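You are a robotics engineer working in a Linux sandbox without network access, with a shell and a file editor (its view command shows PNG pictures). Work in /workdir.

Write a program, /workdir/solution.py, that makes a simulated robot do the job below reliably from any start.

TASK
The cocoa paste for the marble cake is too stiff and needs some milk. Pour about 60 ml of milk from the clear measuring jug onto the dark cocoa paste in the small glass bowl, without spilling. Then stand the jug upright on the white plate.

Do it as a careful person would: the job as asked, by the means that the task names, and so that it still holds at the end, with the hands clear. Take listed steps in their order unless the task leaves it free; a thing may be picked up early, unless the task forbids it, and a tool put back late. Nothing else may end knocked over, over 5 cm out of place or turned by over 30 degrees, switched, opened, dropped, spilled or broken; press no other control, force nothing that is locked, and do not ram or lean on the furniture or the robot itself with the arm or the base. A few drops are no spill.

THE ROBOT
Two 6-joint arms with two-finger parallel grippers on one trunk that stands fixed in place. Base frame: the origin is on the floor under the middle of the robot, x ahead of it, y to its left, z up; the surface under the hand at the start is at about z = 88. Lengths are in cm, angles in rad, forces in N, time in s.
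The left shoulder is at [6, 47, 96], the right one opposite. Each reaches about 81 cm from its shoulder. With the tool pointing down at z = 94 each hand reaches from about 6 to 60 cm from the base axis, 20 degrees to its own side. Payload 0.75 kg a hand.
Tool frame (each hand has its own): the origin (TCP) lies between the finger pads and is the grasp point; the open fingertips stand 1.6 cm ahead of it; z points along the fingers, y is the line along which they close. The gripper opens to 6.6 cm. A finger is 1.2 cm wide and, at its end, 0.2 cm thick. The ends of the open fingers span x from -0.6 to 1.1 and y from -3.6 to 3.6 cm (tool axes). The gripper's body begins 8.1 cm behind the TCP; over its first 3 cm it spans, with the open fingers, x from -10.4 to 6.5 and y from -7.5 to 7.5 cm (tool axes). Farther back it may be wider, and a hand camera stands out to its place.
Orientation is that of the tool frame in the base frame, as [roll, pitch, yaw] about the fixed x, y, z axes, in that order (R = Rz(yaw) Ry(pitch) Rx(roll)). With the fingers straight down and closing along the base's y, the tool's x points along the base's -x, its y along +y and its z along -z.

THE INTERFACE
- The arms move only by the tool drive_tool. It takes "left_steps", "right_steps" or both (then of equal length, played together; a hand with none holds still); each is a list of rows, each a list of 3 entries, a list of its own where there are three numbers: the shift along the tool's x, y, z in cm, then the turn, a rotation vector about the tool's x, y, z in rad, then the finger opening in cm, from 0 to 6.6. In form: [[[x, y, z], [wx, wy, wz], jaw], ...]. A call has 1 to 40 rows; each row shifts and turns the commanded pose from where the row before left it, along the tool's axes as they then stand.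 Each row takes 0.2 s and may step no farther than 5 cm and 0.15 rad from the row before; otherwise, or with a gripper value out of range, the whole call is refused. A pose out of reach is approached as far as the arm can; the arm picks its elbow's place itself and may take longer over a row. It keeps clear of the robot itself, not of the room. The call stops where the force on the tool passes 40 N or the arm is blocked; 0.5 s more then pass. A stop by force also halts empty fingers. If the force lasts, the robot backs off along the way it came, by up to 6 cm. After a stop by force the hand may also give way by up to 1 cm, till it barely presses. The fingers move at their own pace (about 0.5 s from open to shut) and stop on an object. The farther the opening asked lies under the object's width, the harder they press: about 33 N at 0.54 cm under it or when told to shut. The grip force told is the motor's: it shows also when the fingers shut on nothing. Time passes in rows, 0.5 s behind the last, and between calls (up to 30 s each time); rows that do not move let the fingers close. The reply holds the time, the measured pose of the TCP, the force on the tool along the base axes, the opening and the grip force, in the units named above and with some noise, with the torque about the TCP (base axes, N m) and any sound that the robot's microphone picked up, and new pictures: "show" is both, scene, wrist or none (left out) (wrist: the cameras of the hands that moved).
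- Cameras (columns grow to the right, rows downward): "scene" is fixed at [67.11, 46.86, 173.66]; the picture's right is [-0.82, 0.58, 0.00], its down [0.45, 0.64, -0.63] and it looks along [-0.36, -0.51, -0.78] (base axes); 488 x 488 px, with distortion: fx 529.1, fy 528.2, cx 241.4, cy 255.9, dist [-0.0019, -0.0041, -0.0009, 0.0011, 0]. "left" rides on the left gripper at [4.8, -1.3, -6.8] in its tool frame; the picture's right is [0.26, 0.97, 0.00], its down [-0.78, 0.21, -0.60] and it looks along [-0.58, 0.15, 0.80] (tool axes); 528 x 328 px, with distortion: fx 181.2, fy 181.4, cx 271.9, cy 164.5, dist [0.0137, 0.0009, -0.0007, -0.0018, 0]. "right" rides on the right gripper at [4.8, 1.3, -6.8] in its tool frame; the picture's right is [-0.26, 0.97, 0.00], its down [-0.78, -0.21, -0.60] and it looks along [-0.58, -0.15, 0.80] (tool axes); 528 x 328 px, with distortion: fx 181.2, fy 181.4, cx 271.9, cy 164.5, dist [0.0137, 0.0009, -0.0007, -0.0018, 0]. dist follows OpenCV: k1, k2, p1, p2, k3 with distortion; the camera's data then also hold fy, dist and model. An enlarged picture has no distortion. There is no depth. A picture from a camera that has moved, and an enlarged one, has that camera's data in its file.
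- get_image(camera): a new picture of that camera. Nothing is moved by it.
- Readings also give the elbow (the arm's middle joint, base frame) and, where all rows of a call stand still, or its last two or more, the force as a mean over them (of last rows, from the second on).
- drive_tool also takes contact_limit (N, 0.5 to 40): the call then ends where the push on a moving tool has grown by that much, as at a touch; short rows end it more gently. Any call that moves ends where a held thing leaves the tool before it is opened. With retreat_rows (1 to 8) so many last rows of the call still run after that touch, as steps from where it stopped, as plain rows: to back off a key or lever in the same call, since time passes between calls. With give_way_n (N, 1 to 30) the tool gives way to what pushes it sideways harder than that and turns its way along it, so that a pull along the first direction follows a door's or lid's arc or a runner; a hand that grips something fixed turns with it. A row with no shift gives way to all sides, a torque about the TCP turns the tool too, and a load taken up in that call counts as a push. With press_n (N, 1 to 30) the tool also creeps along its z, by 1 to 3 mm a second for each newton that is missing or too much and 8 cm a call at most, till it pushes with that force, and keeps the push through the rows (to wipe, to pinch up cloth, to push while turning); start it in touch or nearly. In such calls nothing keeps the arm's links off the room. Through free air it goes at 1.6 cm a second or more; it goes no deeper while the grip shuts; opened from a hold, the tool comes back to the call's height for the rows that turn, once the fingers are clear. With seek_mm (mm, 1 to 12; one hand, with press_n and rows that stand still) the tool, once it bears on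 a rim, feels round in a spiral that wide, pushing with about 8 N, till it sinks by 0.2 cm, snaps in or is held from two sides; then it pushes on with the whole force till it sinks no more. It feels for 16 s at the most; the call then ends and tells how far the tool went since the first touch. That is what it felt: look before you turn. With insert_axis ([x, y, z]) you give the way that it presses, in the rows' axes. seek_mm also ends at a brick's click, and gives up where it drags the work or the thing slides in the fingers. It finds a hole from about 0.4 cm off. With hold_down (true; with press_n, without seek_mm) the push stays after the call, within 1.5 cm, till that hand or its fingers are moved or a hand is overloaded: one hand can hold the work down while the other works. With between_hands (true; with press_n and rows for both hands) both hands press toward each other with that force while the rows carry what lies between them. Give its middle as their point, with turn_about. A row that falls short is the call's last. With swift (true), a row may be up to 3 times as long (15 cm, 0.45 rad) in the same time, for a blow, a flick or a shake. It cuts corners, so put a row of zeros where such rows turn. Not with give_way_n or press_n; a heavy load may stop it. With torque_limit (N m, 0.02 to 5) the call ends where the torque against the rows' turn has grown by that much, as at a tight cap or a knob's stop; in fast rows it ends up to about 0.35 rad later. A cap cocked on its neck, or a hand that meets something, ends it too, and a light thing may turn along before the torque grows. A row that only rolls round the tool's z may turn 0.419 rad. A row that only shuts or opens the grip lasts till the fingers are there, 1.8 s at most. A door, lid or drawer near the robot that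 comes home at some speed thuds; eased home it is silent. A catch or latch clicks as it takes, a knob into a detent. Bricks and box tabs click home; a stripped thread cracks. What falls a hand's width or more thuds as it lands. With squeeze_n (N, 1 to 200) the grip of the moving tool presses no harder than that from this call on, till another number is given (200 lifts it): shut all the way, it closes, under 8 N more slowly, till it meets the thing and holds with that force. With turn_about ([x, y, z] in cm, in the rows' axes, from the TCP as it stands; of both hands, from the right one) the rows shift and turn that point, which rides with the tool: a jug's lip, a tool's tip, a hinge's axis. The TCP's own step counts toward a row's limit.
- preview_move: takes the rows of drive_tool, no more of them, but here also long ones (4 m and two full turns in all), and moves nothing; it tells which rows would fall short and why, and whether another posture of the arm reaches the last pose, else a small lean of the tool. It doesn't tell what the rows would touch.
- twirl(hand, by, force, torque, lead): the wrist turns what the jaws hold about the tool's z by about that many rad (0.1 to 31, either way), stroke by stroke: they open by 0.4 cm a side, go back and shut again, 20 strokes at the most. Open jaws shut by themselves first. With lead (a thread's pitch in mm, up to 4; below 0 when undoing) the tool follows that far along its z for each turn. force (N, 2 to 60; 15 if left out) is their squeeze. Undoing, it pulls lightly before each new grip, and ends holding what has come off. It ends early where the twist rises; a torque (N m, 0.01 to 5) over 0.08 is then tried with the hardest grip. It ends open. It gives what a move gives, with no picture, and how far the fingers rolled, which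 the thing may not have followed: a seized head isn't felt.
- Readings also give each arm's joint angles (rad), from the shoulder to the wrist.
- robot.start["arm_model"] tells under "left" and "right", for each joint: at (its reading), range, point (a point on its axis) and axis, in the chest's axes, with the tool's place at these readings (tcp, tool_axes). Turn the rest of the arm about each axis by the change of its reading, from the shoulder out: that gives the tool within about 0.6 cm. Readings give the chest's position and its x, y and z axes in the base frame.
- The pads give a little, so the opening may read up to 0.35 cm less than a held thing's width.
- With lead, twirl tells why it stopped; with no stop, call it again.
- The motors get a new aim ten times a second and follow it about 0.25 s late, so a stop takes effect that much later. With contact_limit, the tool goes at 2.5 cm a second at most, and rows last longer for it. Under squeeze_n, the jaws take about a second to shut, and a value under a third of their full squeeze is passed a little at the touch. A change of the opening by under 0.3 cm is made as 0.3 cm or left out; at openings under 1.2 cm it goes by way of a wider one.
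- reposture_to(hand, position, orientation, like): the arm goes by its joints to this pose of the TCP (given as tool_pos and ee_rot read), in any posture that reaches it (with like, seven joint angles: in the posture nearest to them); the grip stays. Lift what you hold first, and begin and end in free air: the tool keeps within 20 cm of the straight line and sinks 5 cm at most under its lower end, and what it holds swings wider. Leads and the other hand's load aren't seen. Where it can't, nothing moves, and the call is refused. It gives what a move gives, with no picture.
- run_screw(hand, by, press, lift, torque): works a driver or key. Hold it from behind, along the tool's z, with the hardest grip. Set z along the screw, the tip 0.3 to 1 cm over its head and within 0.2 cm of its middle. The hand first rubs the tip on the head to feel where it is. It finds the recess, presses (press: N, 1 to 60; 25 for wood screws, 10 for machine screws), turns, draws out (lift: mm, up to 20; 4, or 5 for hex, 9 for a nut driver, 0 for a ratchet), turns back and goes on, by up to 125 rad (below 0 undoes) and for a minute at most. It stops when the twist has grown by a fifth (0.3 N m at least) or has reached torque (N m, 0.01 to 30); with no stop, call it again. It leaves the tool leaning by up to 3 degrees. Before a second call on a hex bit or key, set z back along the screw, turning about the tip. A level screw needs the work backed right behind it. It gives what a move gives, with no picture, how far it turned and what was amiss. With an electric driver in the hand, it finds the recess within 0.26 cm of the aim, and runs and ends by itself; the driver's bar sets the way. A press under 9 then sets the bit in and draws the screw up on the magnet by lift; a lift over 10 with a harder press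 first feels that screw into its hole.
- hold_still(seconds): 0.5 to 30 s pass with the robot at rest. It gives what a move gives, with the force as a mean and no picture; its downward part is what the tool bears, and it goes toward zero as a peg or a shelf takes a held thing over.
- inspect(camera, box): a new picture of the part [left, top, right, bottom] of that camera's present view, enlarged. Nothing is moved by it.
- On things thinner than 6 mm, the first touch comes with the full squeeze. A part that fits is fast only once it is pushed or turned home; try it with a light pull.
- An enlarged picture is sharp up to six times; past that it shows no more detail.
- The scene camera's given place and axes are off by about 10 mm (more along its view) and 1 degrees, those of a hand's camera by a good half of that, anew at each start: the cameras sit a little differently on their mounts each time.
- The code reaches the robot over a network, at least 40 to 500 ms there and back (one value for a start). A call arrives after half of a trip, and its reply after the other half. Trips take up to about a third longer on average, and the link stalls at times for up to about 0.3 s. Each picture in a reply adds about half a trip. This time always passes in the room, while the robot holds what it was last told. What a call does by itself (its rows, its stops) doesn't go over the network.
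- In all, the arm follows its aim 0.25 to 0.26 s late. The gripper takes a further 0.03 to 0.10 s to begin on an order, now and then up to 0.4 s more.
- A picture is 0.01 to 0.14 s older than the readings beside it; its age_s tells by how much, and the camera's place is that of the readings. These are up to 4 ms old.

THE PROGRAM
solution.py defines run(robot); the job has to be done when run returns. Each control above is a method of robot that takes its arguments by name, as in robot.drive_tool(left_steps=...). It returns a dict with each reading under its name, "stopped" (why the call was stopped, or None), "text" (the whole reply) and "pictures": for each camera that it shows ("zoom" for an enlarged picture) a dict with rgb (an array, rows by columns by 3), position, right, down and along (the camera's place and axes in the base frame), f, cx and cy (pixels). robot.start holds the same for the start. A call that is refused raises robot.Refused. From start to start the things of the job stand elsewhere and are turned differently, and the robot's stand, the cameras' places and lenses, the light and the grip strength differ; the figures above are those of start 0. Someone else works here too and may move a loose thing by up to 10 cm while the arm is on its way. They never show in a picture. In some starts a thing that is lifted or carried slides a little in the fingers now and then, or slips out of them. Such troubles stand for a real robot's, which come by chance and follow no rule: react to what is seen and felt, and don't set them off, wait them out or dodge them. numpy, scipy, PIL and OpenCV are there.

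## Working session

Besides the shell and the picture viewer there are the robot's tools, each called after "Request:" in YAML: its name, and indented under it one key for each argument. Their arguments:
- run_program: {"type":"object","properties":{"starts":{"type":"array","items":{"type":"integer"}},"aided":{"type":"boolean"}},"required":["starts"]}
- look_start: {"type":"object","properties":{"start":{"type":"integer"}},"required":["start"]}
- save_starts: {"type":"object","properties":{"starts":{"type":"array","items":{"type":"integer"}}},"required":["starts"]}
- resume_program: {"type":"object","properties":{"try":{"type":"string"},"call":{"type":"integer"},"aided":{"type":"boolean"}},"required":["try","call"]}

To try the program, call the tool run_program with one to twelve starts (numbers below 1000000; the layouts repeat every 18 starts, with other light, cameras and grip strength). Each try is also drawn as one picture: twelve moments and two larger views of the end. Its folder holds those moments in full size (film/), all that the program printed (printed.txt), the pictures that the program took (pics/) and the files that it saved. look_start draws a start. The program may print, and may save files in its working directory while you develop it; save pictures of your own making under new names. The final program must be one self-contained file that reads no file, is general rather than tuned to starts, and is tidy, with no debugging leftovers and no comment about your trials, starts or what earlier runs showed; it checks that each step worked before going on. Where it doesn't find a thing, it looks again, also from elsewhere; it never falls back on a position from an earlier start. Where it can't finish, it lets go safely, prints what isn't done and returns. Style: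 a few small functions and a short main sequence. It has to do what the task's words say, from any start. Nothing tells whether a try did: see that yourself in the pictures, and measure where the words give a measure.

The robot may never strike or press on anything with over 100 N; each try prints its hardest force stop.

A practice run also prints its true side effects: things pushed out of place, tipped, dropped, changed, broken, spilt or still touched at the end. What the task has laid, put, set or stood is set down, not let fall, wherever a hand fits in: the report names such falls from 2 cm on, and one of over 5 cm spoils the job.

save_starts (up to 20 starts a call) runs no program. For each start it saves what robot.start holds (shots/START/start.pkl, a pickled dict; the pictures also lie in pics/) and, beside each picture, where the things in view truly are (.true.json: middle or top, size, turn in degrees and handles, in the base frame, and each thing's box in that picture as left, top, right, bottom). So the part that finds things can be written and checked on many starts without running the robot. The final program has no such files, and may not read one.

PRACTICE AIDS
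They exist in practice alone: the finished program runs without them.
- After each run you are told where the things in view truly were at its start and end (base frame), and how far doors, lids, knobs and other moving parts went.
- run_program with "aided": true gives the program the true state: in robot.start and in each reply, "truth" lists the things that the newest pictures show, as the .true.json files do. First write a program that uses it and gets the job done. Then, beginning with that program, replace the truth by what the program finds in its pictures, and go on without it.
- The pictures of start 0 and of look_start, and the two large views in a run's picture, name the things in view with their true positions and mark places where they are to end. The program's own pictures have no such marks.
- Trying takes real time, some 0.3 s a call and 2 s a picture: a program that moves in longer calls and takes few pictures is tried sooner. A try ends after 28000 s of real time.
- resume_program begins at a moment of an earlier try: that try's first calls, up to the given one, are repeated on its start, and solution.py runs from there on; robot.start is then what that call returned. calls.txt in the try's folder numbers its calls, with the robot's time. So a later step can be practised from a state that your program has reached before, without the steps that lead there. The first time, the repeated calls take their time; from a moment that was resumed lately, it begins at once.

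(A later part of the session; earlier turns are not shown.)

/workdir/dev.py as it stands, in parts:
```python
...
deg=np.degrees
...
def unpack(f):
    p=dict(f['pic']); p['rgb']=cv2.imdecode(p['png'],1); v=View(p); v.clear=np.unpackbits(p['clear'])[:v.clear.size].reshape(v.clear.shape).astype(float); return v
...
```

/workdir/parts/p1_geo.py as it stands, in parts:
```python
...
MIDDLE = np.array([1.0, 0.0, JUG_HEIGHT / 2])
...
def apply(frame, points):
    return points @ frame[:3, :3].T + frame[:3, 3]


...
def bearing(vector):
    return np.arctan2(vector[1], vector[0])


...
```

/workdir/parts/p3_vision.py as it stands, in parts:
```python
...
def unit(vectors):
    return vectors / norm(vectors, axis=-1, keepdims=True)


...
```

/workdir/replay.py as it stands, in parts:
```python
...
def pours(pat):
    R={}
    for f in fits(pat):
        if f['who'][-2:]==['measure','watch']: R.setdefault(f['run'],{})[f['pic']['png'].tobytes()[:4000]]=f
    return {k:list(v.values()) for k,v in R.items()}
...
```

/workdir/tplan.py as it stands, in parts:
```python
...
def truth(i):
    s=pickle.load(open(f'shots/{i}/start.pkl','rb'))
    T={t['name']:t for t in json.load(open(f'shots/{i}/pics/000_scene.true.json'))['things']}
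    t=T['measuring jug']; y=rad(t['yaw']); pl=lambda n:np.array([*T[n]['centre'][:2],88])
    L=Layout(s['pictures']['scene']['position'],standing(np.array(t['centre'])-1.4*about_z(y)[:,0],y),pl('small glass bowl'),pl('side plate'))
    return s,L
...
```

```bash
cd /workdir; cat runs/014*/dev.txt | cut -c1-200; cat runs/014*/printed.txt | head -20
```

```text
   0.0 survey
   1.9     jaw left 3.6 gap 3.59 [ 29.87  19.2  117.65] TRUE [40.3, 14.3, 95.2] yaw -98.0 tilt 0 z [88.0, 102.5]
  12.1     jaw right 3.6 gap 3.59 [ 30.05 -46.99 115.83] TRUE [40.3, 14.3, 95.2] yaw -98.0 tilt 0 z [88.0, 102.5]
  17.1   o001 plate [65.23 11.29 88.49] 0.87 TRUE [64.0, 11.0, 89.0] yaw -90.0 tilt 0 z [88.0, 90.0]
  17.1   o002 fit_st [41.61 15.98 88.14] yaw -97.9 tilt 0.8 ml 133.9 g 0.88 w 0.80 moved 0.3 1deg TRUE [40.3, 14.3, 95.2] yaw -98.0 tilt 0 z [88.0, 102.5]
  17.1   o003 bowl [41.37 -6.6  87.72] 0.89 TRUE [40.2, -6.8, 92.5] yaw -172.0 tilt 0 z [88.0, 97.0]
  17.1 pick_up Grip(hand='left', side=1)
  33.5   o004 aim_at [41.09 16.53 88.09] yaw -96.6 tilt 0.5 ml 146.4 g 0.81 w 0.63 moved 0.5 1deg TRUE [40.3, 14.3, 95.2] yaw -98.0 tilt 0 z [88.0, 102.5]
  37.2   o005 aim_at [41.2  16.46 88.51] yaw -97.1 tilt 1.6 ml 134.7 g 0.63 w 0.70 moved 0.3 1deg TRUE [40.3, 14.3, 95.2] yaw -98.0 tilt 0 z [88.0, 102.5]
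  43.2     settle 2 calls, off 0.16 [ 0.04  0.07 -0.14] lead [ 0.08  0.01 -0.4 ] 0.4deg F [0.3, -4.4, 4.6] gap 3.59
  43.2   o006 aim_at [41.55 16.26 88.63] yaw -96.8 tilt 2.5 ml 136.4 g 0.50 w 0.67 moved 0.5 1deg TRUE [40.3, 14.3, 95.2] yaw -98.0 tilt 0 z [88.0, 102.5]
  47.7     settle 2 calls, off 0.08 [ 0.02  0.04 -0.07] lead [ 0.18 -0.13 -0.08] 0.4deg F [-5.1, 8.9, 1.6] gap 3.59
  49.6     jaw left 0.0 gap 0.89 [40.3   6.55 97.42] TRUE [40.5, 14.3, 95.3] yaw -96.0 tilt 0 z [88.0, 102.5]
  49.6 pour
  49.6 carry [ 41.08  -6.73 106.44] yaw -160.0 tilt 0.0
  60.2   o007 bowl [41.54 -6.78 88.04] 0.68 TRUE [40.2, -6.8, 92.5] yaw -172.0 tilt 0 z [88.0, 97.0]
  67.3   o008 watch [ 34.   -10.27 104.55] yaw -162.1 tilt 43.2 ml 142.3 g 0.85 w 0.74 moved 1.2 5deg TRUE [36.2, -8.5, 110.8] yaw -162.0 tilt 45 z [99.3, 122.3]
  72.4   o009 watch [ 32.29 -11.12 105.  ] yaw -162.2 tilt 51.4 ml 147.5 g 0.87 w 0.78 moved 0.2 1deg TRUE [35.3, -9.0, 110.6] yaw -163.0 tilt 53 z [99.1, 122.2]
  72.4   o010 bowl [41.52 -6.77 88.01] 0.83 TRUE [40.2, -6.8, 92.5] yaw -172.0 tilt 0 z [88.0, 97.0]
  76.6     settle 1 calls, off 0.33 [ 0.14  0.23 -0.18] lead [ 0.02 -0.27  0.55] 1.1deg F [-12.7, 17.8, -12.4] gap 0.91
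  78.2   o011 watch [ 31.06 -10.43 104.89] yaw -159.6 tilt 52.3 ml 148.4 g 0.88 w 0.78 moved 0.1 0deg TRUE [34.3, -8.6, 110.5] yaw -160.0 tilt 54 z [99.2, 121.8]
  82.4   o012 watch [ 30.1  -11.01 105.34] yaw -160.3 tilt 56.3 ml 135.9 g 0.87 w 0.79 moved 0.0 0deg TRUE [33.7, -9.1, 110.6] yaw -161.0 tilt 57 z [99.4, 121.9]
  82.4   o013 bowl [41.48 -6.71 87.91] 0.87 TRUE [40.2, -6.8, 92.5] yaw -172.0 tilt 0 z [88.0, 97.0]
  82.4     settle 0 calls, off 0.30 [ 0.04 -0.07  0.28] lead [ 0.18 -0.02  0.14] 0.7deg F [-2.8, 3.4, 0.2] gap 0.91
  86.8   o014 watch [ 30.17 -11.06 105.25] yaw -160.6 tilt 56.2 ml 134.6 g 0.87 w 0.79 moved 0.1 0deg TRUE [33.7, -9.1, 110.5] yaw -161.0 tilt 57 z [99.3, 121.8]
  86.8 trickle -2.792526803190927 0.9800539156733608
  91.2   o015 watch [ 29.77 -11.22 104.7 ] yaw -160.8 tilt 58.1 ml 134.4 g 0.87 w 0.79 moved 0.1 0deg TRUE [33.5, -9.2, 109.8] yaw -161.0 tilt 59 z [98.6, 121.0]
  95.5   o016 watch [ 29.22 -11.25 104.12] yaw -160.9 tilt 59.9 ml 134.2 g 0.87 w 0.78 moved 0.2 0deg TRUE [33.2, -9.3, 109.1] yaw -161.0 tilt 61 z [98.0, 120.3]
 100.1   o017 watch [ 29.01 -11.41 103.92] yaw -161.1 tilt 61.8 ml 134.6 g 0.86 w 0.79 moved 0.0 0deg TRUE [33.1, -9.3, 108.8] yaw -161.0 tilt 63 z [97.7, 119.8]
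 104.8   o018 watch [ 28.7  -11.53 103.6 ] yaw -160.8 tilt 63.3 ml 134.4 g 0.84 w 0.78 moved 0.1 0deg TRUE [32.9, -9.4, 108.3] yaw -161.0 tilt 65 z [97.3, 119.3]
 109.3   o019 watch [ 28.26 -11.63 102.93] yaw -160.9 tilt 65.7 ml 133.9 g 0.85 w 0.77 moved 0.1 0deg TRUE [32.6, -9.5, 107.4] yaw -161.0 tilt 67 z [96.6, 118.3]
 114.0   o020 watch [ 27.95 -11.81 102.95] yaw -162.1 tilt 67.2 ml 134.2 g 0.85 w 0.76 moved 0.1 0deg TRUE [32.4, -9.6, 107.3] yaw -162.0 tilt 68 z [96.5, 118.1]
 118.6   o021 watch [ 27.4  -12.02 102.82] yaw -163.0 tilt 69.2 ml 116.6 g 0.85 w 0.76 moved 0.1 0deg TRUE [32.1, -9.8, 107.1] yaw -162.0 tilt 70 z [96.4, 117.8]
 123.3   o022 watch [ 27.09 -12.04 102.6 ] yaw -164.3 tilt 70.7 ml 100.1 g 0.85 w 0.78 moved 0.2 0deg TRUE [31.9, -9.9, 106.8] yaw -163.0 tilt 72 z [96.2, 117.4]
 127.3   o023 watch [ 26.89 -12.03 102.58] yaw -163.2 tilt 71.8 ml 86.7 g 0.86 w 0.75 moved 0.0 0deg TRUE [31.8, -9.9, 106.6] yaw -163.0 tilt 73 z [96.1, 117.1]
 131.0   o024 watch [ 26.78 -12.01 102.49] yaw -164.0 tilt 72.1 ml 81.2 g 0.86 w 0.77 moved 0.1 0deg TRUE [31.7, -9.9, 106.6] yaw -162.0 tilt 73 z [96.1, 117.0]
 134.8   o025 watch [ 26.9  -12.13 102.64] yaw -162.2 tilt 72.2 ml 74.8 g 0.86 w 0.79 moved 0.3 1deg TRUE [31.7, -9.9, 106.5] yaw -162.0 tilt 73 z [96.0, 116.9]
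 140.3   o026 watch [ 29.82 -11.15 102.99] yaw -159.4 tilt 59.1 ml 74.7 g 0.84 w 0.76 moved 0.1 1deg TRUE [33.8, -9.3, 108.1] yaw -159.0 tilt 60 z [97.0, 119.3]
 147.4 stand_on_plate
 147.4 carry [65.23 11.26 94.6 ] yaw -150.0 tilt 0.0
 155.6   o027 plate [65.25 11.13 88.55] 0.71 TRUE [64.0, 11.0, 89.0] yaw -90.0 tilt 0 z [88.0, 90.0]
 155.6 put_down [65.25 11.13 88.6 ] yaw -150.0 tilt 0.0
 155.6   o028 watch [66.13 11.15 94.47] yaw -151.0 tilt 3.5 ml 77.3 g 0.86 w 0.59 moved 1.1 2deg TRUE [64.0, 10.6, 101.4] yaw -151.0 tilt 5 z [93.2, 109.6]
 159.9     settle 1 calls, off 0.23 [0.09 0.2  0.01] lead [-0.01 -0.1  -0.07] 1.3deg F [3.2, -1.5, 3.0] gap 0.89
 159.9   o029 watch [65.34 11.29 92.27] yaw -150.7 tilt 1.0 ml 93.3 g 0.85 w 0.52 moved 0.4 1deg TRUE [63.1, 10.4, 99.4] yaw -150.0 tilt 2 z [91.8, 107.1]
 162.7     settle 1 calls, off 0.20 [-0.15 -0.07  0.1 ] lead [ 0.15 -0.03 -0.17] 1.2deg F [1.5, 1.3, 2.0] gap 0.89
 165.8     settle 2 calls, off 0.12 [-0.05 -0.08  0.07] lead [ 0.24  0.18 -0.56] 0.6deg F [-3.1, -0.5, 3.9] gap 0.87
 165.8 withdraw
 168.6     jaw left 3.6 gap 3.57 [56.    5.39 97.66] TRUE [63.0, 10.1, 95.9] yaw -149.0 tilt 0 z [88.6, 103.1]
 185.8   o030 stand_ [65.48 11.27 88.92] yaw -149.5 tilt 1.6 ml 72.3 g 0.90 w 0.58 moved 0.2 2deg TRUE [63.0, 10.1, 95.9] yaw -149.0 tilt 0 z [88.6, 103.1]
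 185.8 end; calls 98 real 635 s
Poured 60 ml.
```

```bash
cd /workdir; for d in runs/015*; do echo "== $d"; head -c 900 $d/printed.txt; echo; done; time python3 tplan.py 0 18
```

```text
== runs/015_start108
Trying again: the jug is not before the hand.
Trying again: the jug is not before the hand.
Not done: pouring the milk, standing the jug on the plate.

== runs/015_start110
Poured 74 ml.
Trying again: there is no clear way for the right hand.
Trying again: there is no clear way for the right hand.
Not done:  standing the jug on the plate.

== runs/015_start111
Trying again: the jug is not before the hand.
Poured 60 ml.
Trying again: there is no clear way for the left hand.
Not done:  standing the jug on the plate.

== runs/015_start114
Trying again: the jug is not before the hand.
Trying again: the jug is not before the hand.
Not done: pouring the milk, standing the jug on the plate.

== runs/015_start116
Trying again: the jug is not before the hand.
Trying again: the jug is not before the hand.
Not done: pouring the milk, standing the jug on the plate.

== runs/015_start120
Trying again: the jug is not before the hand.
Trying again: the jug is not before the hand.
Not done: pouring the milk, standing the jug on the plate.

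0 3  l-1(0.2) >[34,4,120](0.4) r-1(0.3) POUR(0.6 y160 d45 w0.6) >[38,9,-180](0.0) l+1(0.0) PLATE(1.2 y-150) 2.1s
1 3  l-1(0.0) >[34,-1,110](0.3) r-1(0.2) POUR(0.6 y170 d37 w0.6) >[34,3,140](0.0) l+1(0.3) PLATE(1.5 y-150) 2.0s
2 1  r-1(0.0) POUR(0.9 y170 d48 w0.6) PLATE(3.1 y150) 1.9s
3 2  l-1(1.0) >[34,-10,90](0.2) r-1(0.2) POUR(3.8 y110 d42 w2.7) PLATE(3.1 y150) 1.8s
4 2  l-1(0.1) >[38,17,140](0.3) l+1(0.5) POUR(0.7 y-160 d51 w0.6) PLATE(1.5 y-150) 1.1s
5 3  l+1(0.1) >[39,9,140](0.4) r-1(0.2) POUR(0.7 y160 d45 w0.7) >[39,9,140](0.2) l+1(0.4) PLATE(1.8 y-150) 1.6s
6 2  r+1(0.9) POUR(1.0 y-70 d37 w1.0) >[34,5,-100](0.1) l+1(0.3) PLATE(1.5 y-150) 1.5s
7 2  r-1(0.1) POUR(0.6 y170 d44 w0.6) >[37,10,-180](0.0) l+1(0.0) PLATE(1.5 y-150) 1.7s
8 2  l-1(0.1) POUR(3.5 y50 d54 w2.9) >[38,15,140](0.4) l+1(0.5) PLATE(1.3 y-150) 1.4s
9 4  l-1(0.0) >[39,16,140](0.4) l+1(0.5) >[34,8,-90](0.5) r+1(0.0) POUR(1.2 y-120 d51 w0.6) >[34,8,-90](0.0) l+1(0.5) PLATE(1.2 y-150) 2.2s
10 3  l+1(0.0) >[41,13,-180](0.0) r-1(0.1) POUR(0.6 y160 d34 w0.6) >[41,13,-180](0.1) l+1(0.0) PLATE(1.5 y-150) 2.0s
11 1  l+1(0.8) POUR(1.2 y-160 d53 w0.8) PLATE(1.3 y-150) 0.9s
12 4  l-1(0.0) >[39,21,150](0.5) l+1(0.3) >[39,13,-90](0.0) r+1(1.0) POUR(2.3 y-120 d53 w1.3) >[39,13,-90](1.0) l+1(0.0) PLATE(1.2 y-140) 2.1s
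13 3  l-1(0.1) >[31,9,130](0.5) r-1(0.7) POUR(0.6 y-180 d47 w0.6) >[31,16,-170](0.0) l+1(0.2) PLATE(1.2 y-150) 1.9s
14 2  r-1(1.9) POUR(2.0 y120 d50 w1.5) >[39,-4,-180](0.0) l+1(0.0) PLATE(1.8 y-150) 1.9s
15 2  r+1(1.0) POUR(1.0 y-70 d37 w1.0) >[34,6,-100](0.3) l+1(0.1) PLATE(1.5 y-150) 1.4s
16 3  l+1(0.0) >[34,16,-170](0.2) r-1(0.1) POUR(0.7 y160 d38 w0.7) >[34,16,-170](0.1) l+1(0.2) PLATE(1.2 y-150) 2.0s
17 3  l-1(0.0) >[34,-2,110](0.6) r-1(0.1) POUR(0.6 y150 d37 w0.6) >[38,9,-180](0.0) l+1(0.0) PLATE(1.5 y-150) 2.0s
real	0m32.318s
user	0m32.380s
sys	0m0.076s
```

```bash
cd /workdir; cat runs/015_start110/dev.txt | cut -c1-170 | head -90
```

```text
   0.0 survey
   1.9     jaw left 3.6 gap 3.59 [ 30.01  46.99 117.52] TRUE [36.5, -5.5, 95.2] yaw -176.0 tilt 0 z [88.0, 102.5]
   9.1     jaw right 3.6 gap 3.59 [ 29.55 -19.66 117.69] TRUE [36.5, -5.5, 95.2] yaw -176.0 tilt 0 z [88.0, 102.5]
  16.1   o001 plate [63.17  1.71 87.56] 0.74 TRUE [64.0, 1.0, 89.0] yaw -90.0 tilt 0 z [88.0, 90.0]
  16.1   o002 fit_st [37.1  -4.37 87.8 ] yaw -176.4 tilt 0.6 ml 120.2 g 0.89 w 0.76 moved 0.1 0deg TRUE [36.5, -5.5, 95.2] yaw -176.0 tilt 0 z [88.0, 102.5]
  16.1   o003 bowl [ 50.24 -30.25  87.29] 0.88 TRUE [51.4, -30.8, 92.5] yaw -74.0 tilt 0 z [88.0, 97.0]
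  16.1 pick_up Grip(hand='right', side=-1)
  30.5   o004 aim_at [37.29 -5.89 86.76] yaw -176.2 tilt 1.9 ml 118.0 g 0.86 w 0.59 moved 1.7 2deg TRUE [36.5, -5.5, 95.2] yaw -176.0 tilt 0 z [88.0, 102.5]
  33.5   o005 aim_at [37.18 -5.47 86.98] yaw -175.0 tilt 1.2 ml 127.0 g 0.68 w 0.79 moved 0.3 1deg TRUE [36.5, -5.5, 95.2] yaw -176.0 tilt 0 z [88.0, 102.5]
  38.7     settle 1 calls, off 0.27 [ 0.2  -0.1  -0.16] lead [-0.15  0.05 -0.53] 1.0deg F [-1.5, -1.6, 4.7] gap 3.59
  38.7   o006 aim_at [36.89 -4.95 87.27] yaw -175.5 tilt 1.0 ml 139.9 g 0.55 w 0.75 moved 0.7 1deg TRUE [36.5, -5.5, 95.2] yaw -176.0 tilt 0 z [88.0, 102.5]
  44.0     settle 4 calls, off 0.20 [-0.05 -0.05 -0.19] lead [-0.02 -0.06  0.73] 1.1deg F [8.9, 5.9, -7.0] gap 3.59
  44.0   o007 aim_at [36.97 -4.92 87.24] yaw -175.2 tilt 1.3 ml 139.8 g 0.53 w 0.70 moved 0.1 0deg TRUE [36.5, -5.5, 95.2] yaw -176.0 tilt 0 z [88.0, 102.5]
  48.2     settle 2 calls, off 0.09 [ 0.02 -0.02 -0.04] lead [ 0.17  0.31 -0.18] 0.3deg F [-8.5, -10.9, 2.6] gap 3.59
  50.2     jaw right 0.0 gap 0.81 [27.73 -5.44 96.6 ] TRUE [36.3, -5.5, 95.3] yaw -176.0 tilt 0 z [88.0, 102.5]
  50.2 pour
  50.2 carry [ 50.09 -30.57 106.44] yaw 150.0 tilt 0.0
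  58.2   o008 bowl [ 50.39 -30.54  87.43] 0.89 TRUE [51.4, -30.8, 92.5] yaw -74.0 tilt 0 z [88.0, 97.0]
  65.0   o009 watch [ 41.24 -26.72 104.46] yaw 153.3 tilt 45.0 ml 134.0 g 0.80 w 0.73 moved 1.9 6deg TRUE [45.4, -29.1, 111.3] yaw 153.0 tilt 45 z [99.6, 122.9]
  65.0   o010 bowl [ 50.36 -30.68  87.33] 0.85 TRUE [51.4, -30.8, 92.5] yaw -74.0 tilt 0 z [88.0, 97.0]
  69.8     settle 1 calls, off 0.24 [ 0.07 -0.22 -0.05] lead [0.16 0.49 0.39] 0.6deg F [-15.4, -2.0, -10.5] gap 0.65
  71.2   o011 watch [ 39.66 -24.44 104.47] yaw 151.0 tilt 57.6 ml 133.4 g 0.82 w 0.73 moved 0.2 1deg TRUE [45.2, -27.0, 110.3] yaw 151.0 tilt 57 z [99.1, 121.5]
  71.2   o012 bowl [ 50.36 -30.74  87.28] 0.80 TRUE [51.4, -30.8, 92.5] yaw -74.0 tilt 0 z [88.0, 97.0]
  76.1     settle 2 calls, off 0.12 [0.05 0.07 0.08] lead [ 0.09  0.15 -0.32] 0.6deg F [1.6, 1.6, 3.6] gap 0.65
  77.5   o013 watch [ 38.67 -23.71 103.87] yaw 150.1 tilt 63.2 ml 119.8 g 0.84 w 0.76 moved 0.2 0deg TRUE [44.6, -26.6, 109.1] yaw 150.0 tilt 63 z [98.0, 120.1]
  77.5 trickle 2.6179938779914944
  82.0   o014 watch [ 38.28 -23.42 103.41] yaw 149.3 tilt 64.8 ml 118.7 g 0.83 w 0.77 moved 0.4 1deg TRUE [44.3, -26.5, 108.3] yaw 150.0 tilt 65 z [97.3, 119.2]
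  86.4   o015 watch [ 38.   -22.61 103.23] yaw 149.0 tilt 66.9 ml 113.3 g 0.84 w 0.76 moved 0.8 1deg TRUE [44.1, -26.2, 107.5] yaw 150.0 tilt 68 z [96.7, 118.3]
  90.9   o016 watch [ 37.83 -21.44 103.53] yaw 144.9 tilt 68.3 ml 104.0 g 0.80 w 0.75 moved 1.6 2deg TRUE [43.8, -26.0, 106.8] yaw 150.0 tilt 70 z [96.1, 117.5]
  95.3   o017 watch [ 37.42 -21.29 103.26] yaw 144.0 tilt 70.1 ml 90.5 g 0.78 w 0.66 moved 0.2 1deg TRUE [43.4, -25.9, 106.2] yaw 150.0 tilt 72 z [95.7, 116.7]
  99.6   o018 watch [ 36.94 -21.17 103.42] yaw 144.7 tilt 71.6 ml 64.7 g 0.76 w 0.61 moved 0.1 2deg TRUE [43.0, -25.6, 106.2] yaw 151.0 tilt 75 z [95.9, 116.5]
 103.9   o019 watch [ 36.61 -21.11 103.5 ] yaw 144.5 tilt 73.0 ml 47.6 g 0.75 w 0.64 moved 0.1 1deg TRUE [42.7, -25.5, 106.1] yaw 151.0 tilt 77 z [96.0, 116.2]
 108.5   o020 watch [ 38.14 -21.52 103.48] yaw 142.2 tilt 69.0 ml 45.8 g 0.77 w 0.75 moved 0.3 4deg TRUE [44.1, -26.3, 106.5] yaw 148.0 tilt 70 z [95.8, 117.2]
 116.1 stand_on_plate
 116.1 carry [63.28  1.24 94.6 ] yaw 150.0 tilt 0.0
 116.1 let_go
 116.1 carry [ 33.17 -34.25  93.  ] yaw 70.0 tilt 0.0
 129.9 put_down [ 33.17 -34.25  88.  ] yaw 70.0 tilt 0.0
 129.9   o021 watch [ 30.04 -33.05  92.32] yaw 57.9 tilt 5.6 ml 55.2 g 0.61 w 0.42 moved 2.6 15deg TRUE [32.0, -32.8, 99.9] yaw 71.0 tilt 5 z [91.8, 108.0]
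 134.9     settle 2 calls, off 0.21 [ 0.08 -0.11 -0.17] lead [0.08 0.02 0.72] 0.7deg F [1.4, 4.8, -9.3] gap 0.55
 134.9   o022 watch [ 33.09 -34.66  91.58] yaw 71.6 tilt 0.2 ml 57.4 g 0.64 w 0.51 moved 0.5 1deg TRUE [34.4, -33.3, 99.6] yaw 83.0 tilt 1 z [92.2, 106.9]
 138.4     settle 2 calls, off 0.17 [-0.03 -0.04 -0.17] lead [0.36 0.39 0.08] 0.7deg F [-4.7, -12.6, -1.9] gap 0.55
 141.1     settle 2 calls, off 0.15 [0.09 0.05 0.1 ] lead [ 0.03 -0.01 -0.63] 1.8deg F [1.2, 3.0, 4.3] gap 0.55
 141.1 withdraw
 142.9     jaw right 3.6 gap 3.64 [ 37.29 -24.78  98.48] TRUE [34.6, -32.9, 95.3] yaw 81.0 tilt 0 z [88.0, 102.5]
 157.7 look_round
 157.7   o023 bowl [ 50.4  -30.55  87.4 ] 0.87 TRUE [51.4, -30.8, 92.5] yaw -74.0 tilt 0 z [88.0, 97.0]
 157.7   o024 plate [63.28  1.24 87.76] 0.74 TRUE [64.0, 1.0, 89.0] yaw -90.0 tilt 0 z [88.0, 90.0]
 157.7   o025 fit_st [ 33.32 -33.94  87.51] yaw 80.5 tilt 0.2 ml 56.3 g 0.90 w 0.64 moved 0.2 1deg TRUE [34.6, -32.9, 95.2] yaw 81.0 tilt 0 z [88.0, 102.5]
 157.7 pick_up Grip(hand='right', side=-1)
 170.2   o026 aim_at [ 35.78 -34.7   88.85] yaw 79.9 tilt 2.9 ml 54.0 g 0.85 w 0.78 moved 2.3 3deg TRUE [34.6, -32.9, 95.2] yaw 81.0 tilt 0 z [88.0, 102.5]
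 173.7   o027 aim_at [ 35.6 -34.5  88.9] yaw 79.2 tilt 3.2 ml 57.3 g 0.71 w 0.81 moved 0.2 1deg TRUE [34.6, -32.9, 95.2] yaw 81.0 tilt 0 z [88.0, 102.5]
 178.1     settle 1 calls, off 0.16 [ 0.06  0.14 -0.04] lead [ 0.14 -0.08 -0.55] 0.9deg F [-0.2, 2.0, 6.1] gap 3.64
 178.1   o028 aim_at [ 35.54 -34.07  88.72] yaw 80.1 tilt 2.3 ml 66.3 g 0.58 w 0.65 moved 0.4 1deg TRUE [34.6, -32.9, 95.2] yaw 81.0 tilt 0 z [88.0, 102.5]
 181.0     settle 1 calls, off 0.18 [-0.08 -0.14  0.07] lead [ 0.22  0.06 -0.62] 0.6deg F [-3.9, -1.5, 4.7] gap 3.64
 182.9     jaw right 0.0 gap 0.83 [ 36.8  -24.86  97.98] TRUE [34.7, -33.1, 95.3] yaw 80.0 tilt 0 z [88.0, 102.5]
 182.9 stand_on_plate
 182.9 carry [65.2   0.95 94.6 ] yaw -180.0 tilt 0.0
 182.9 let_go
 182.9 carry [ 33.17 -34.25  93.  ] yaw 70.0 tilt 0.0
 190.5 put_down [ 33.17 -34.25  88.  ] yaw 70.0 tilt 0.0
 190.5   o029 watch [ 33.09 -34.3   91.07] yaw 70.3 tilt 5.5 ml 62.1 g 0.73 w 0.46 moved 1.8 4deg TRUE [32.9, -33.1, 99.3] yaw 71.0 tilt 5 z [91.3, 107.4]
 194.3     settle 2 calls, off 0.12 [ 0.04  0.05 -0.1 ] lead [0.2  0.44 0.07] 1.1deg F [-4.3, -13.4, -3.8] gap 0.83
 194.3   o030 watch [ 33.37 -33.89  92.08] yaw 70.4 tilt 0.4 ml 57.0 g 0.70 w 0.48 moved 0.4 1deg TRUE [33.1, -32.3, 100.0] yaw 71.0 tilt 1 z [92.7, 107.4]
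 197.8     settle 2 calls, off 0.12 [0.04 0.12 0.01] lead [ 0.13  0.07 -0.44] 1.5deg F [-0.2, 2.5, 4.4] gap 0.83
 199.4     settle 1 calls, off 0.12 [-0.    0.03 -0.12] lead [ 0.13  0.04 -0.33] 1.4deg F [-0.2, 1.8, 4.1] gap 0.83
 199.4 withdraw
 201.3     jaw right 3.6 gap 3.64 [ 36.39 -24.91  98.36] TRUE [32.8, -32.7, 95.2] yaw 70.0 tilt 0 z [88.0, 102.5]
 216.3 let_go
 216.3 end; calls 111 real 728 s
```

```bash
cd /workdir; cat > t15.py <<'E'
from replay import *
for run,F in pours('01[45]*').items():
    f=F[-3]; v=unpack(f); J=f['seen'][0]; ray=unit(apply(J,MIDDLE)-v.eye)
    print(run,'along %.2f'%(ray@J[:3,2]),'elev %.0f'%deg(np.arcsin(-ray[2])), v.eye)
import tplan
for i in range(0,58,1):
    s,L=tplan.truth(i); print(i,i%18,np.array(L.eye).round(0),L.bowl[:2],L.plate[:2],L.jug[:2,3].round(0),round(deg(bearing(L.jug[:3,0])))) if i<36 else None
E
python3 t15.py; python3 replay.py '01[45]*' '[(15,.015)]'
```

```text
014_start11 along -0.56 elev 43 [ 86.78 -52.26 169.82]
015_start110 along -0.06 elev 35 [ 69.64  67.27 172.39]
015_start111 along -0.76 elev 51 [ 96.24 -38.91 174.03]
0 0 [ 67.  47. 174.] [ 46.6 -14.2] [64. 16.] [39. 22.] 83
1 1 [ 13.  65. 171.] [ 35.6 -20.4] [64.  6.] [40.  1.] 78
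2 2 [ 32.  60. 184.] [ 51.4 -30.8] [64.  1.] [38. -5.] -176
3 3 [ 70. -68. 163.] [ 49.5 -28.8] [64.  1.] [35. -7.] -3
4 4 [ 53. -76. 161.] [38.8 -5.3] [64.  6.] [36. 17.] 84
5 5 [ 73.  39. 177.] [44.  -9.8] [69. 11.] [39. 12.] -173
6 6 [ 78.  81. 178.] [ 38.1 -19.5] [64.  6.] [37.  8.] -75
7 7 [ 39.  56. 169.] [ 43.4 -16.3] [64.  6.] [33. 13.] -176
8 8 [ 87.  53. 158.] [ 34.4 -10.6] [64. 11.] [39. 15.] 110
9 9 [ 84. -69. 161.] [ 42.7 -14.7] [64. 16.] [44. 10.] 92
10 10 [ 72.  61. 151.] [ 32.7 -21.1] [64.  6.] [34. 13.] -97
11 11 [ 87. -52. 170.] [40.2 -6.8] [64. 11.] [40. 16.] -98
12 12 [ 80. -62. 174.] [ 42.9 -12. ] [69. 21.] [48.  8.] 89
13 13 [ 29.  53. 169.] [42.8 -9.6] [64. 16.] [31. 13.] 73
14 14 [ 96. -41. 174.] [ 56.3 -18. ] [69. 11.] [45. 18.] -174
15 15 [ 61.  46. 169.] [ 37.  -19.1] [64.  6.] [37.  6.] -80
16 16 [ 73.  50. 165.] [ 34.3 -14.3] [64. 16.] [36. 16.] -115
17 17 [ 64.  53. 160.] [ 38.9 -21.7] [64.  6.] [37.  9.] 22
18 0 [ 76. -49. 179.] [ 46.6 -14.2] [64. 16.] [39. 22.] 83
19 1 [ 62.  48. 167.] [ 35.6 -20.4] [64.  6.] [40.  1.] 78
20 2 [ 25.  61. 181.] [ 51.4 -30.8] [64.  1.] [38. -5.] -176
21 3 [ 17.  60. 179.] [ 49.5 -28.8] [64.  1.] [35. -7.] -3
22 4 [ 12. -56. 173.] [38.8 -5.3] [64.  6.] [36. 17.] 84
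23 5 [ 81. -40. 173.] [44.  -9.8] [69. 11.] [39. 12.] -173
24 6 [ 74.  35. 172.] [ 38.1 -19.5] [64.  6.] [37.  8.] -75
25 7 [ 69.  42. 173.] [ 43.4 -16.3] [64.  6.] [33. 13.] -176
26 8 [ 94.  27. 170.] [ 34.4 -10.6] [64. 11.] [39. 15.] 110
27 9 [ 72. -62. 174.] [ 42.7 -14.7] [64. 16.] [44. 10.] 93
28 10 [ 76.  56. 156.] [ 32.7 -21.1] [64.  6.] [34. 13.] -97
29 11 [ 92. -15. 179.] [40.2 -6.8] [64. 11.] [40. 16.] -98
30 12 [ 66. -56. 183.] [ 42.9 -12. ] [69. 21.] [48.  8.] 89
31 13 [ 98. -19. 176.] [42.8 -9.6] [64. 16.] [31. 13.] 73
32 14 [101. -29. 175.] [ 56.3 -18. ] [69. 11.] [45. 18.] -174
33 15 [ 62.  58. 156.] [ 37.  -19.1] [64.  6.] [37.  6.] -80
34 16 [ 95. -41. 172.] [ 34.3 -14.3] [64. 16.] [36. 16.] -115
35 17 [ 60.  36. 177.] [ 38.9 -21.7] [64.  6.] [37.  9.] 22
014_start11 15 0.015
[[138.7 142.5 148.4 136.4 134.8 134.9 134.0 134.5 134.0 133.6 133.6 116.4  97.8  84.9  78.4  74.2  74.5]
 [ 43.2  51.5  52.3  56.2  56.1  58.0  60.0  61.8  63.3  65.7  67.2  69.2  70.8  71.8  72.3  72.2  59.2]
 [ -1.8  -1.5  -1.7  -0.8  -0.9  -1.0  -1.0  -1.2  -1.7  -1.3  -0.8  -0.8  -1.2  -1.2  -0.7  -0.8  -0.8]
 [  2.7   3.9   0.2   1.0   0.9   0.7   0.8   1.1   1.4   1.5   2.3   2.3   3.0   3.2   2.2   2.2  -0.6]
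 [ 85.7  86.8  87.6  87.0  87.1  87.2  86.6  85.5  84.5  85.3  85.1  85.7  85.4  85.0  85.2  85.0  84.5]
 [ 73.9  71.2  77.8  78.8  79.4  78.5  77.9  79.0  77.9  76.7  76.2  76.1  77.8  75.3  76.8  79.3  76.1]]
015_start110 15 0.015
[[133.9 133.7 120.9 119.6 115.0 112.7 100.0  73.1  54.6  48.9]
 [ 45.0  57.6  63.1  64.9  67.0  69.6  71.9  74.6  76.6  70.6]
 [  0.0   0.6   0.1  -0.1  -1.0  -0.4  -0.1  -0.4  -0.4   0.6]
 [ -4.6  -0.9   0.2   0.3   1.3   0.7   0.5  -0.4  -0.3   2.4]
 [ 79.3  81.6  84.5  82.7  82.3  73.7  77.0  79.5  78.8  72.8]
 [ 73.4  73.3  75.8  75.9  72.2  75.0  71.2  71.5  74.3  75.8]]
015_start111 15 0.015
[[130.3 132.4 122.6 121.7 120.8 121.1 107.8  89.5  80.2  73.0  70.4  67.3  62.4  62.1]
 [ 40.8  58.0  63.0  65.2  67.6  70.1  72.3  74.3  74.2  74.8  74.9  75.4  75.8  68.8]
 [  0.8   1.0   1.0   1.2   0.6   1.1   1.3   1.3   1.2   0.8   0.9   1.4   0.8   0.8]
 [  0.8   4.9   3.2   3.2   3.1   4.1   4.0   4.0   4.0   4.8   4.8   5.5   4.6   5.7]
 [ 80.7  81.8  80.7  81.2  79.2  80.2  81.0  79.7  79.1  78.5  78.0  78.6  78.3  80.0]
 [ 68.1  72.7  72.1  70.3  68.5  70.9  66.6  68.7  70.4  68.8  68.3  68.6  69.4  70.5]]
```

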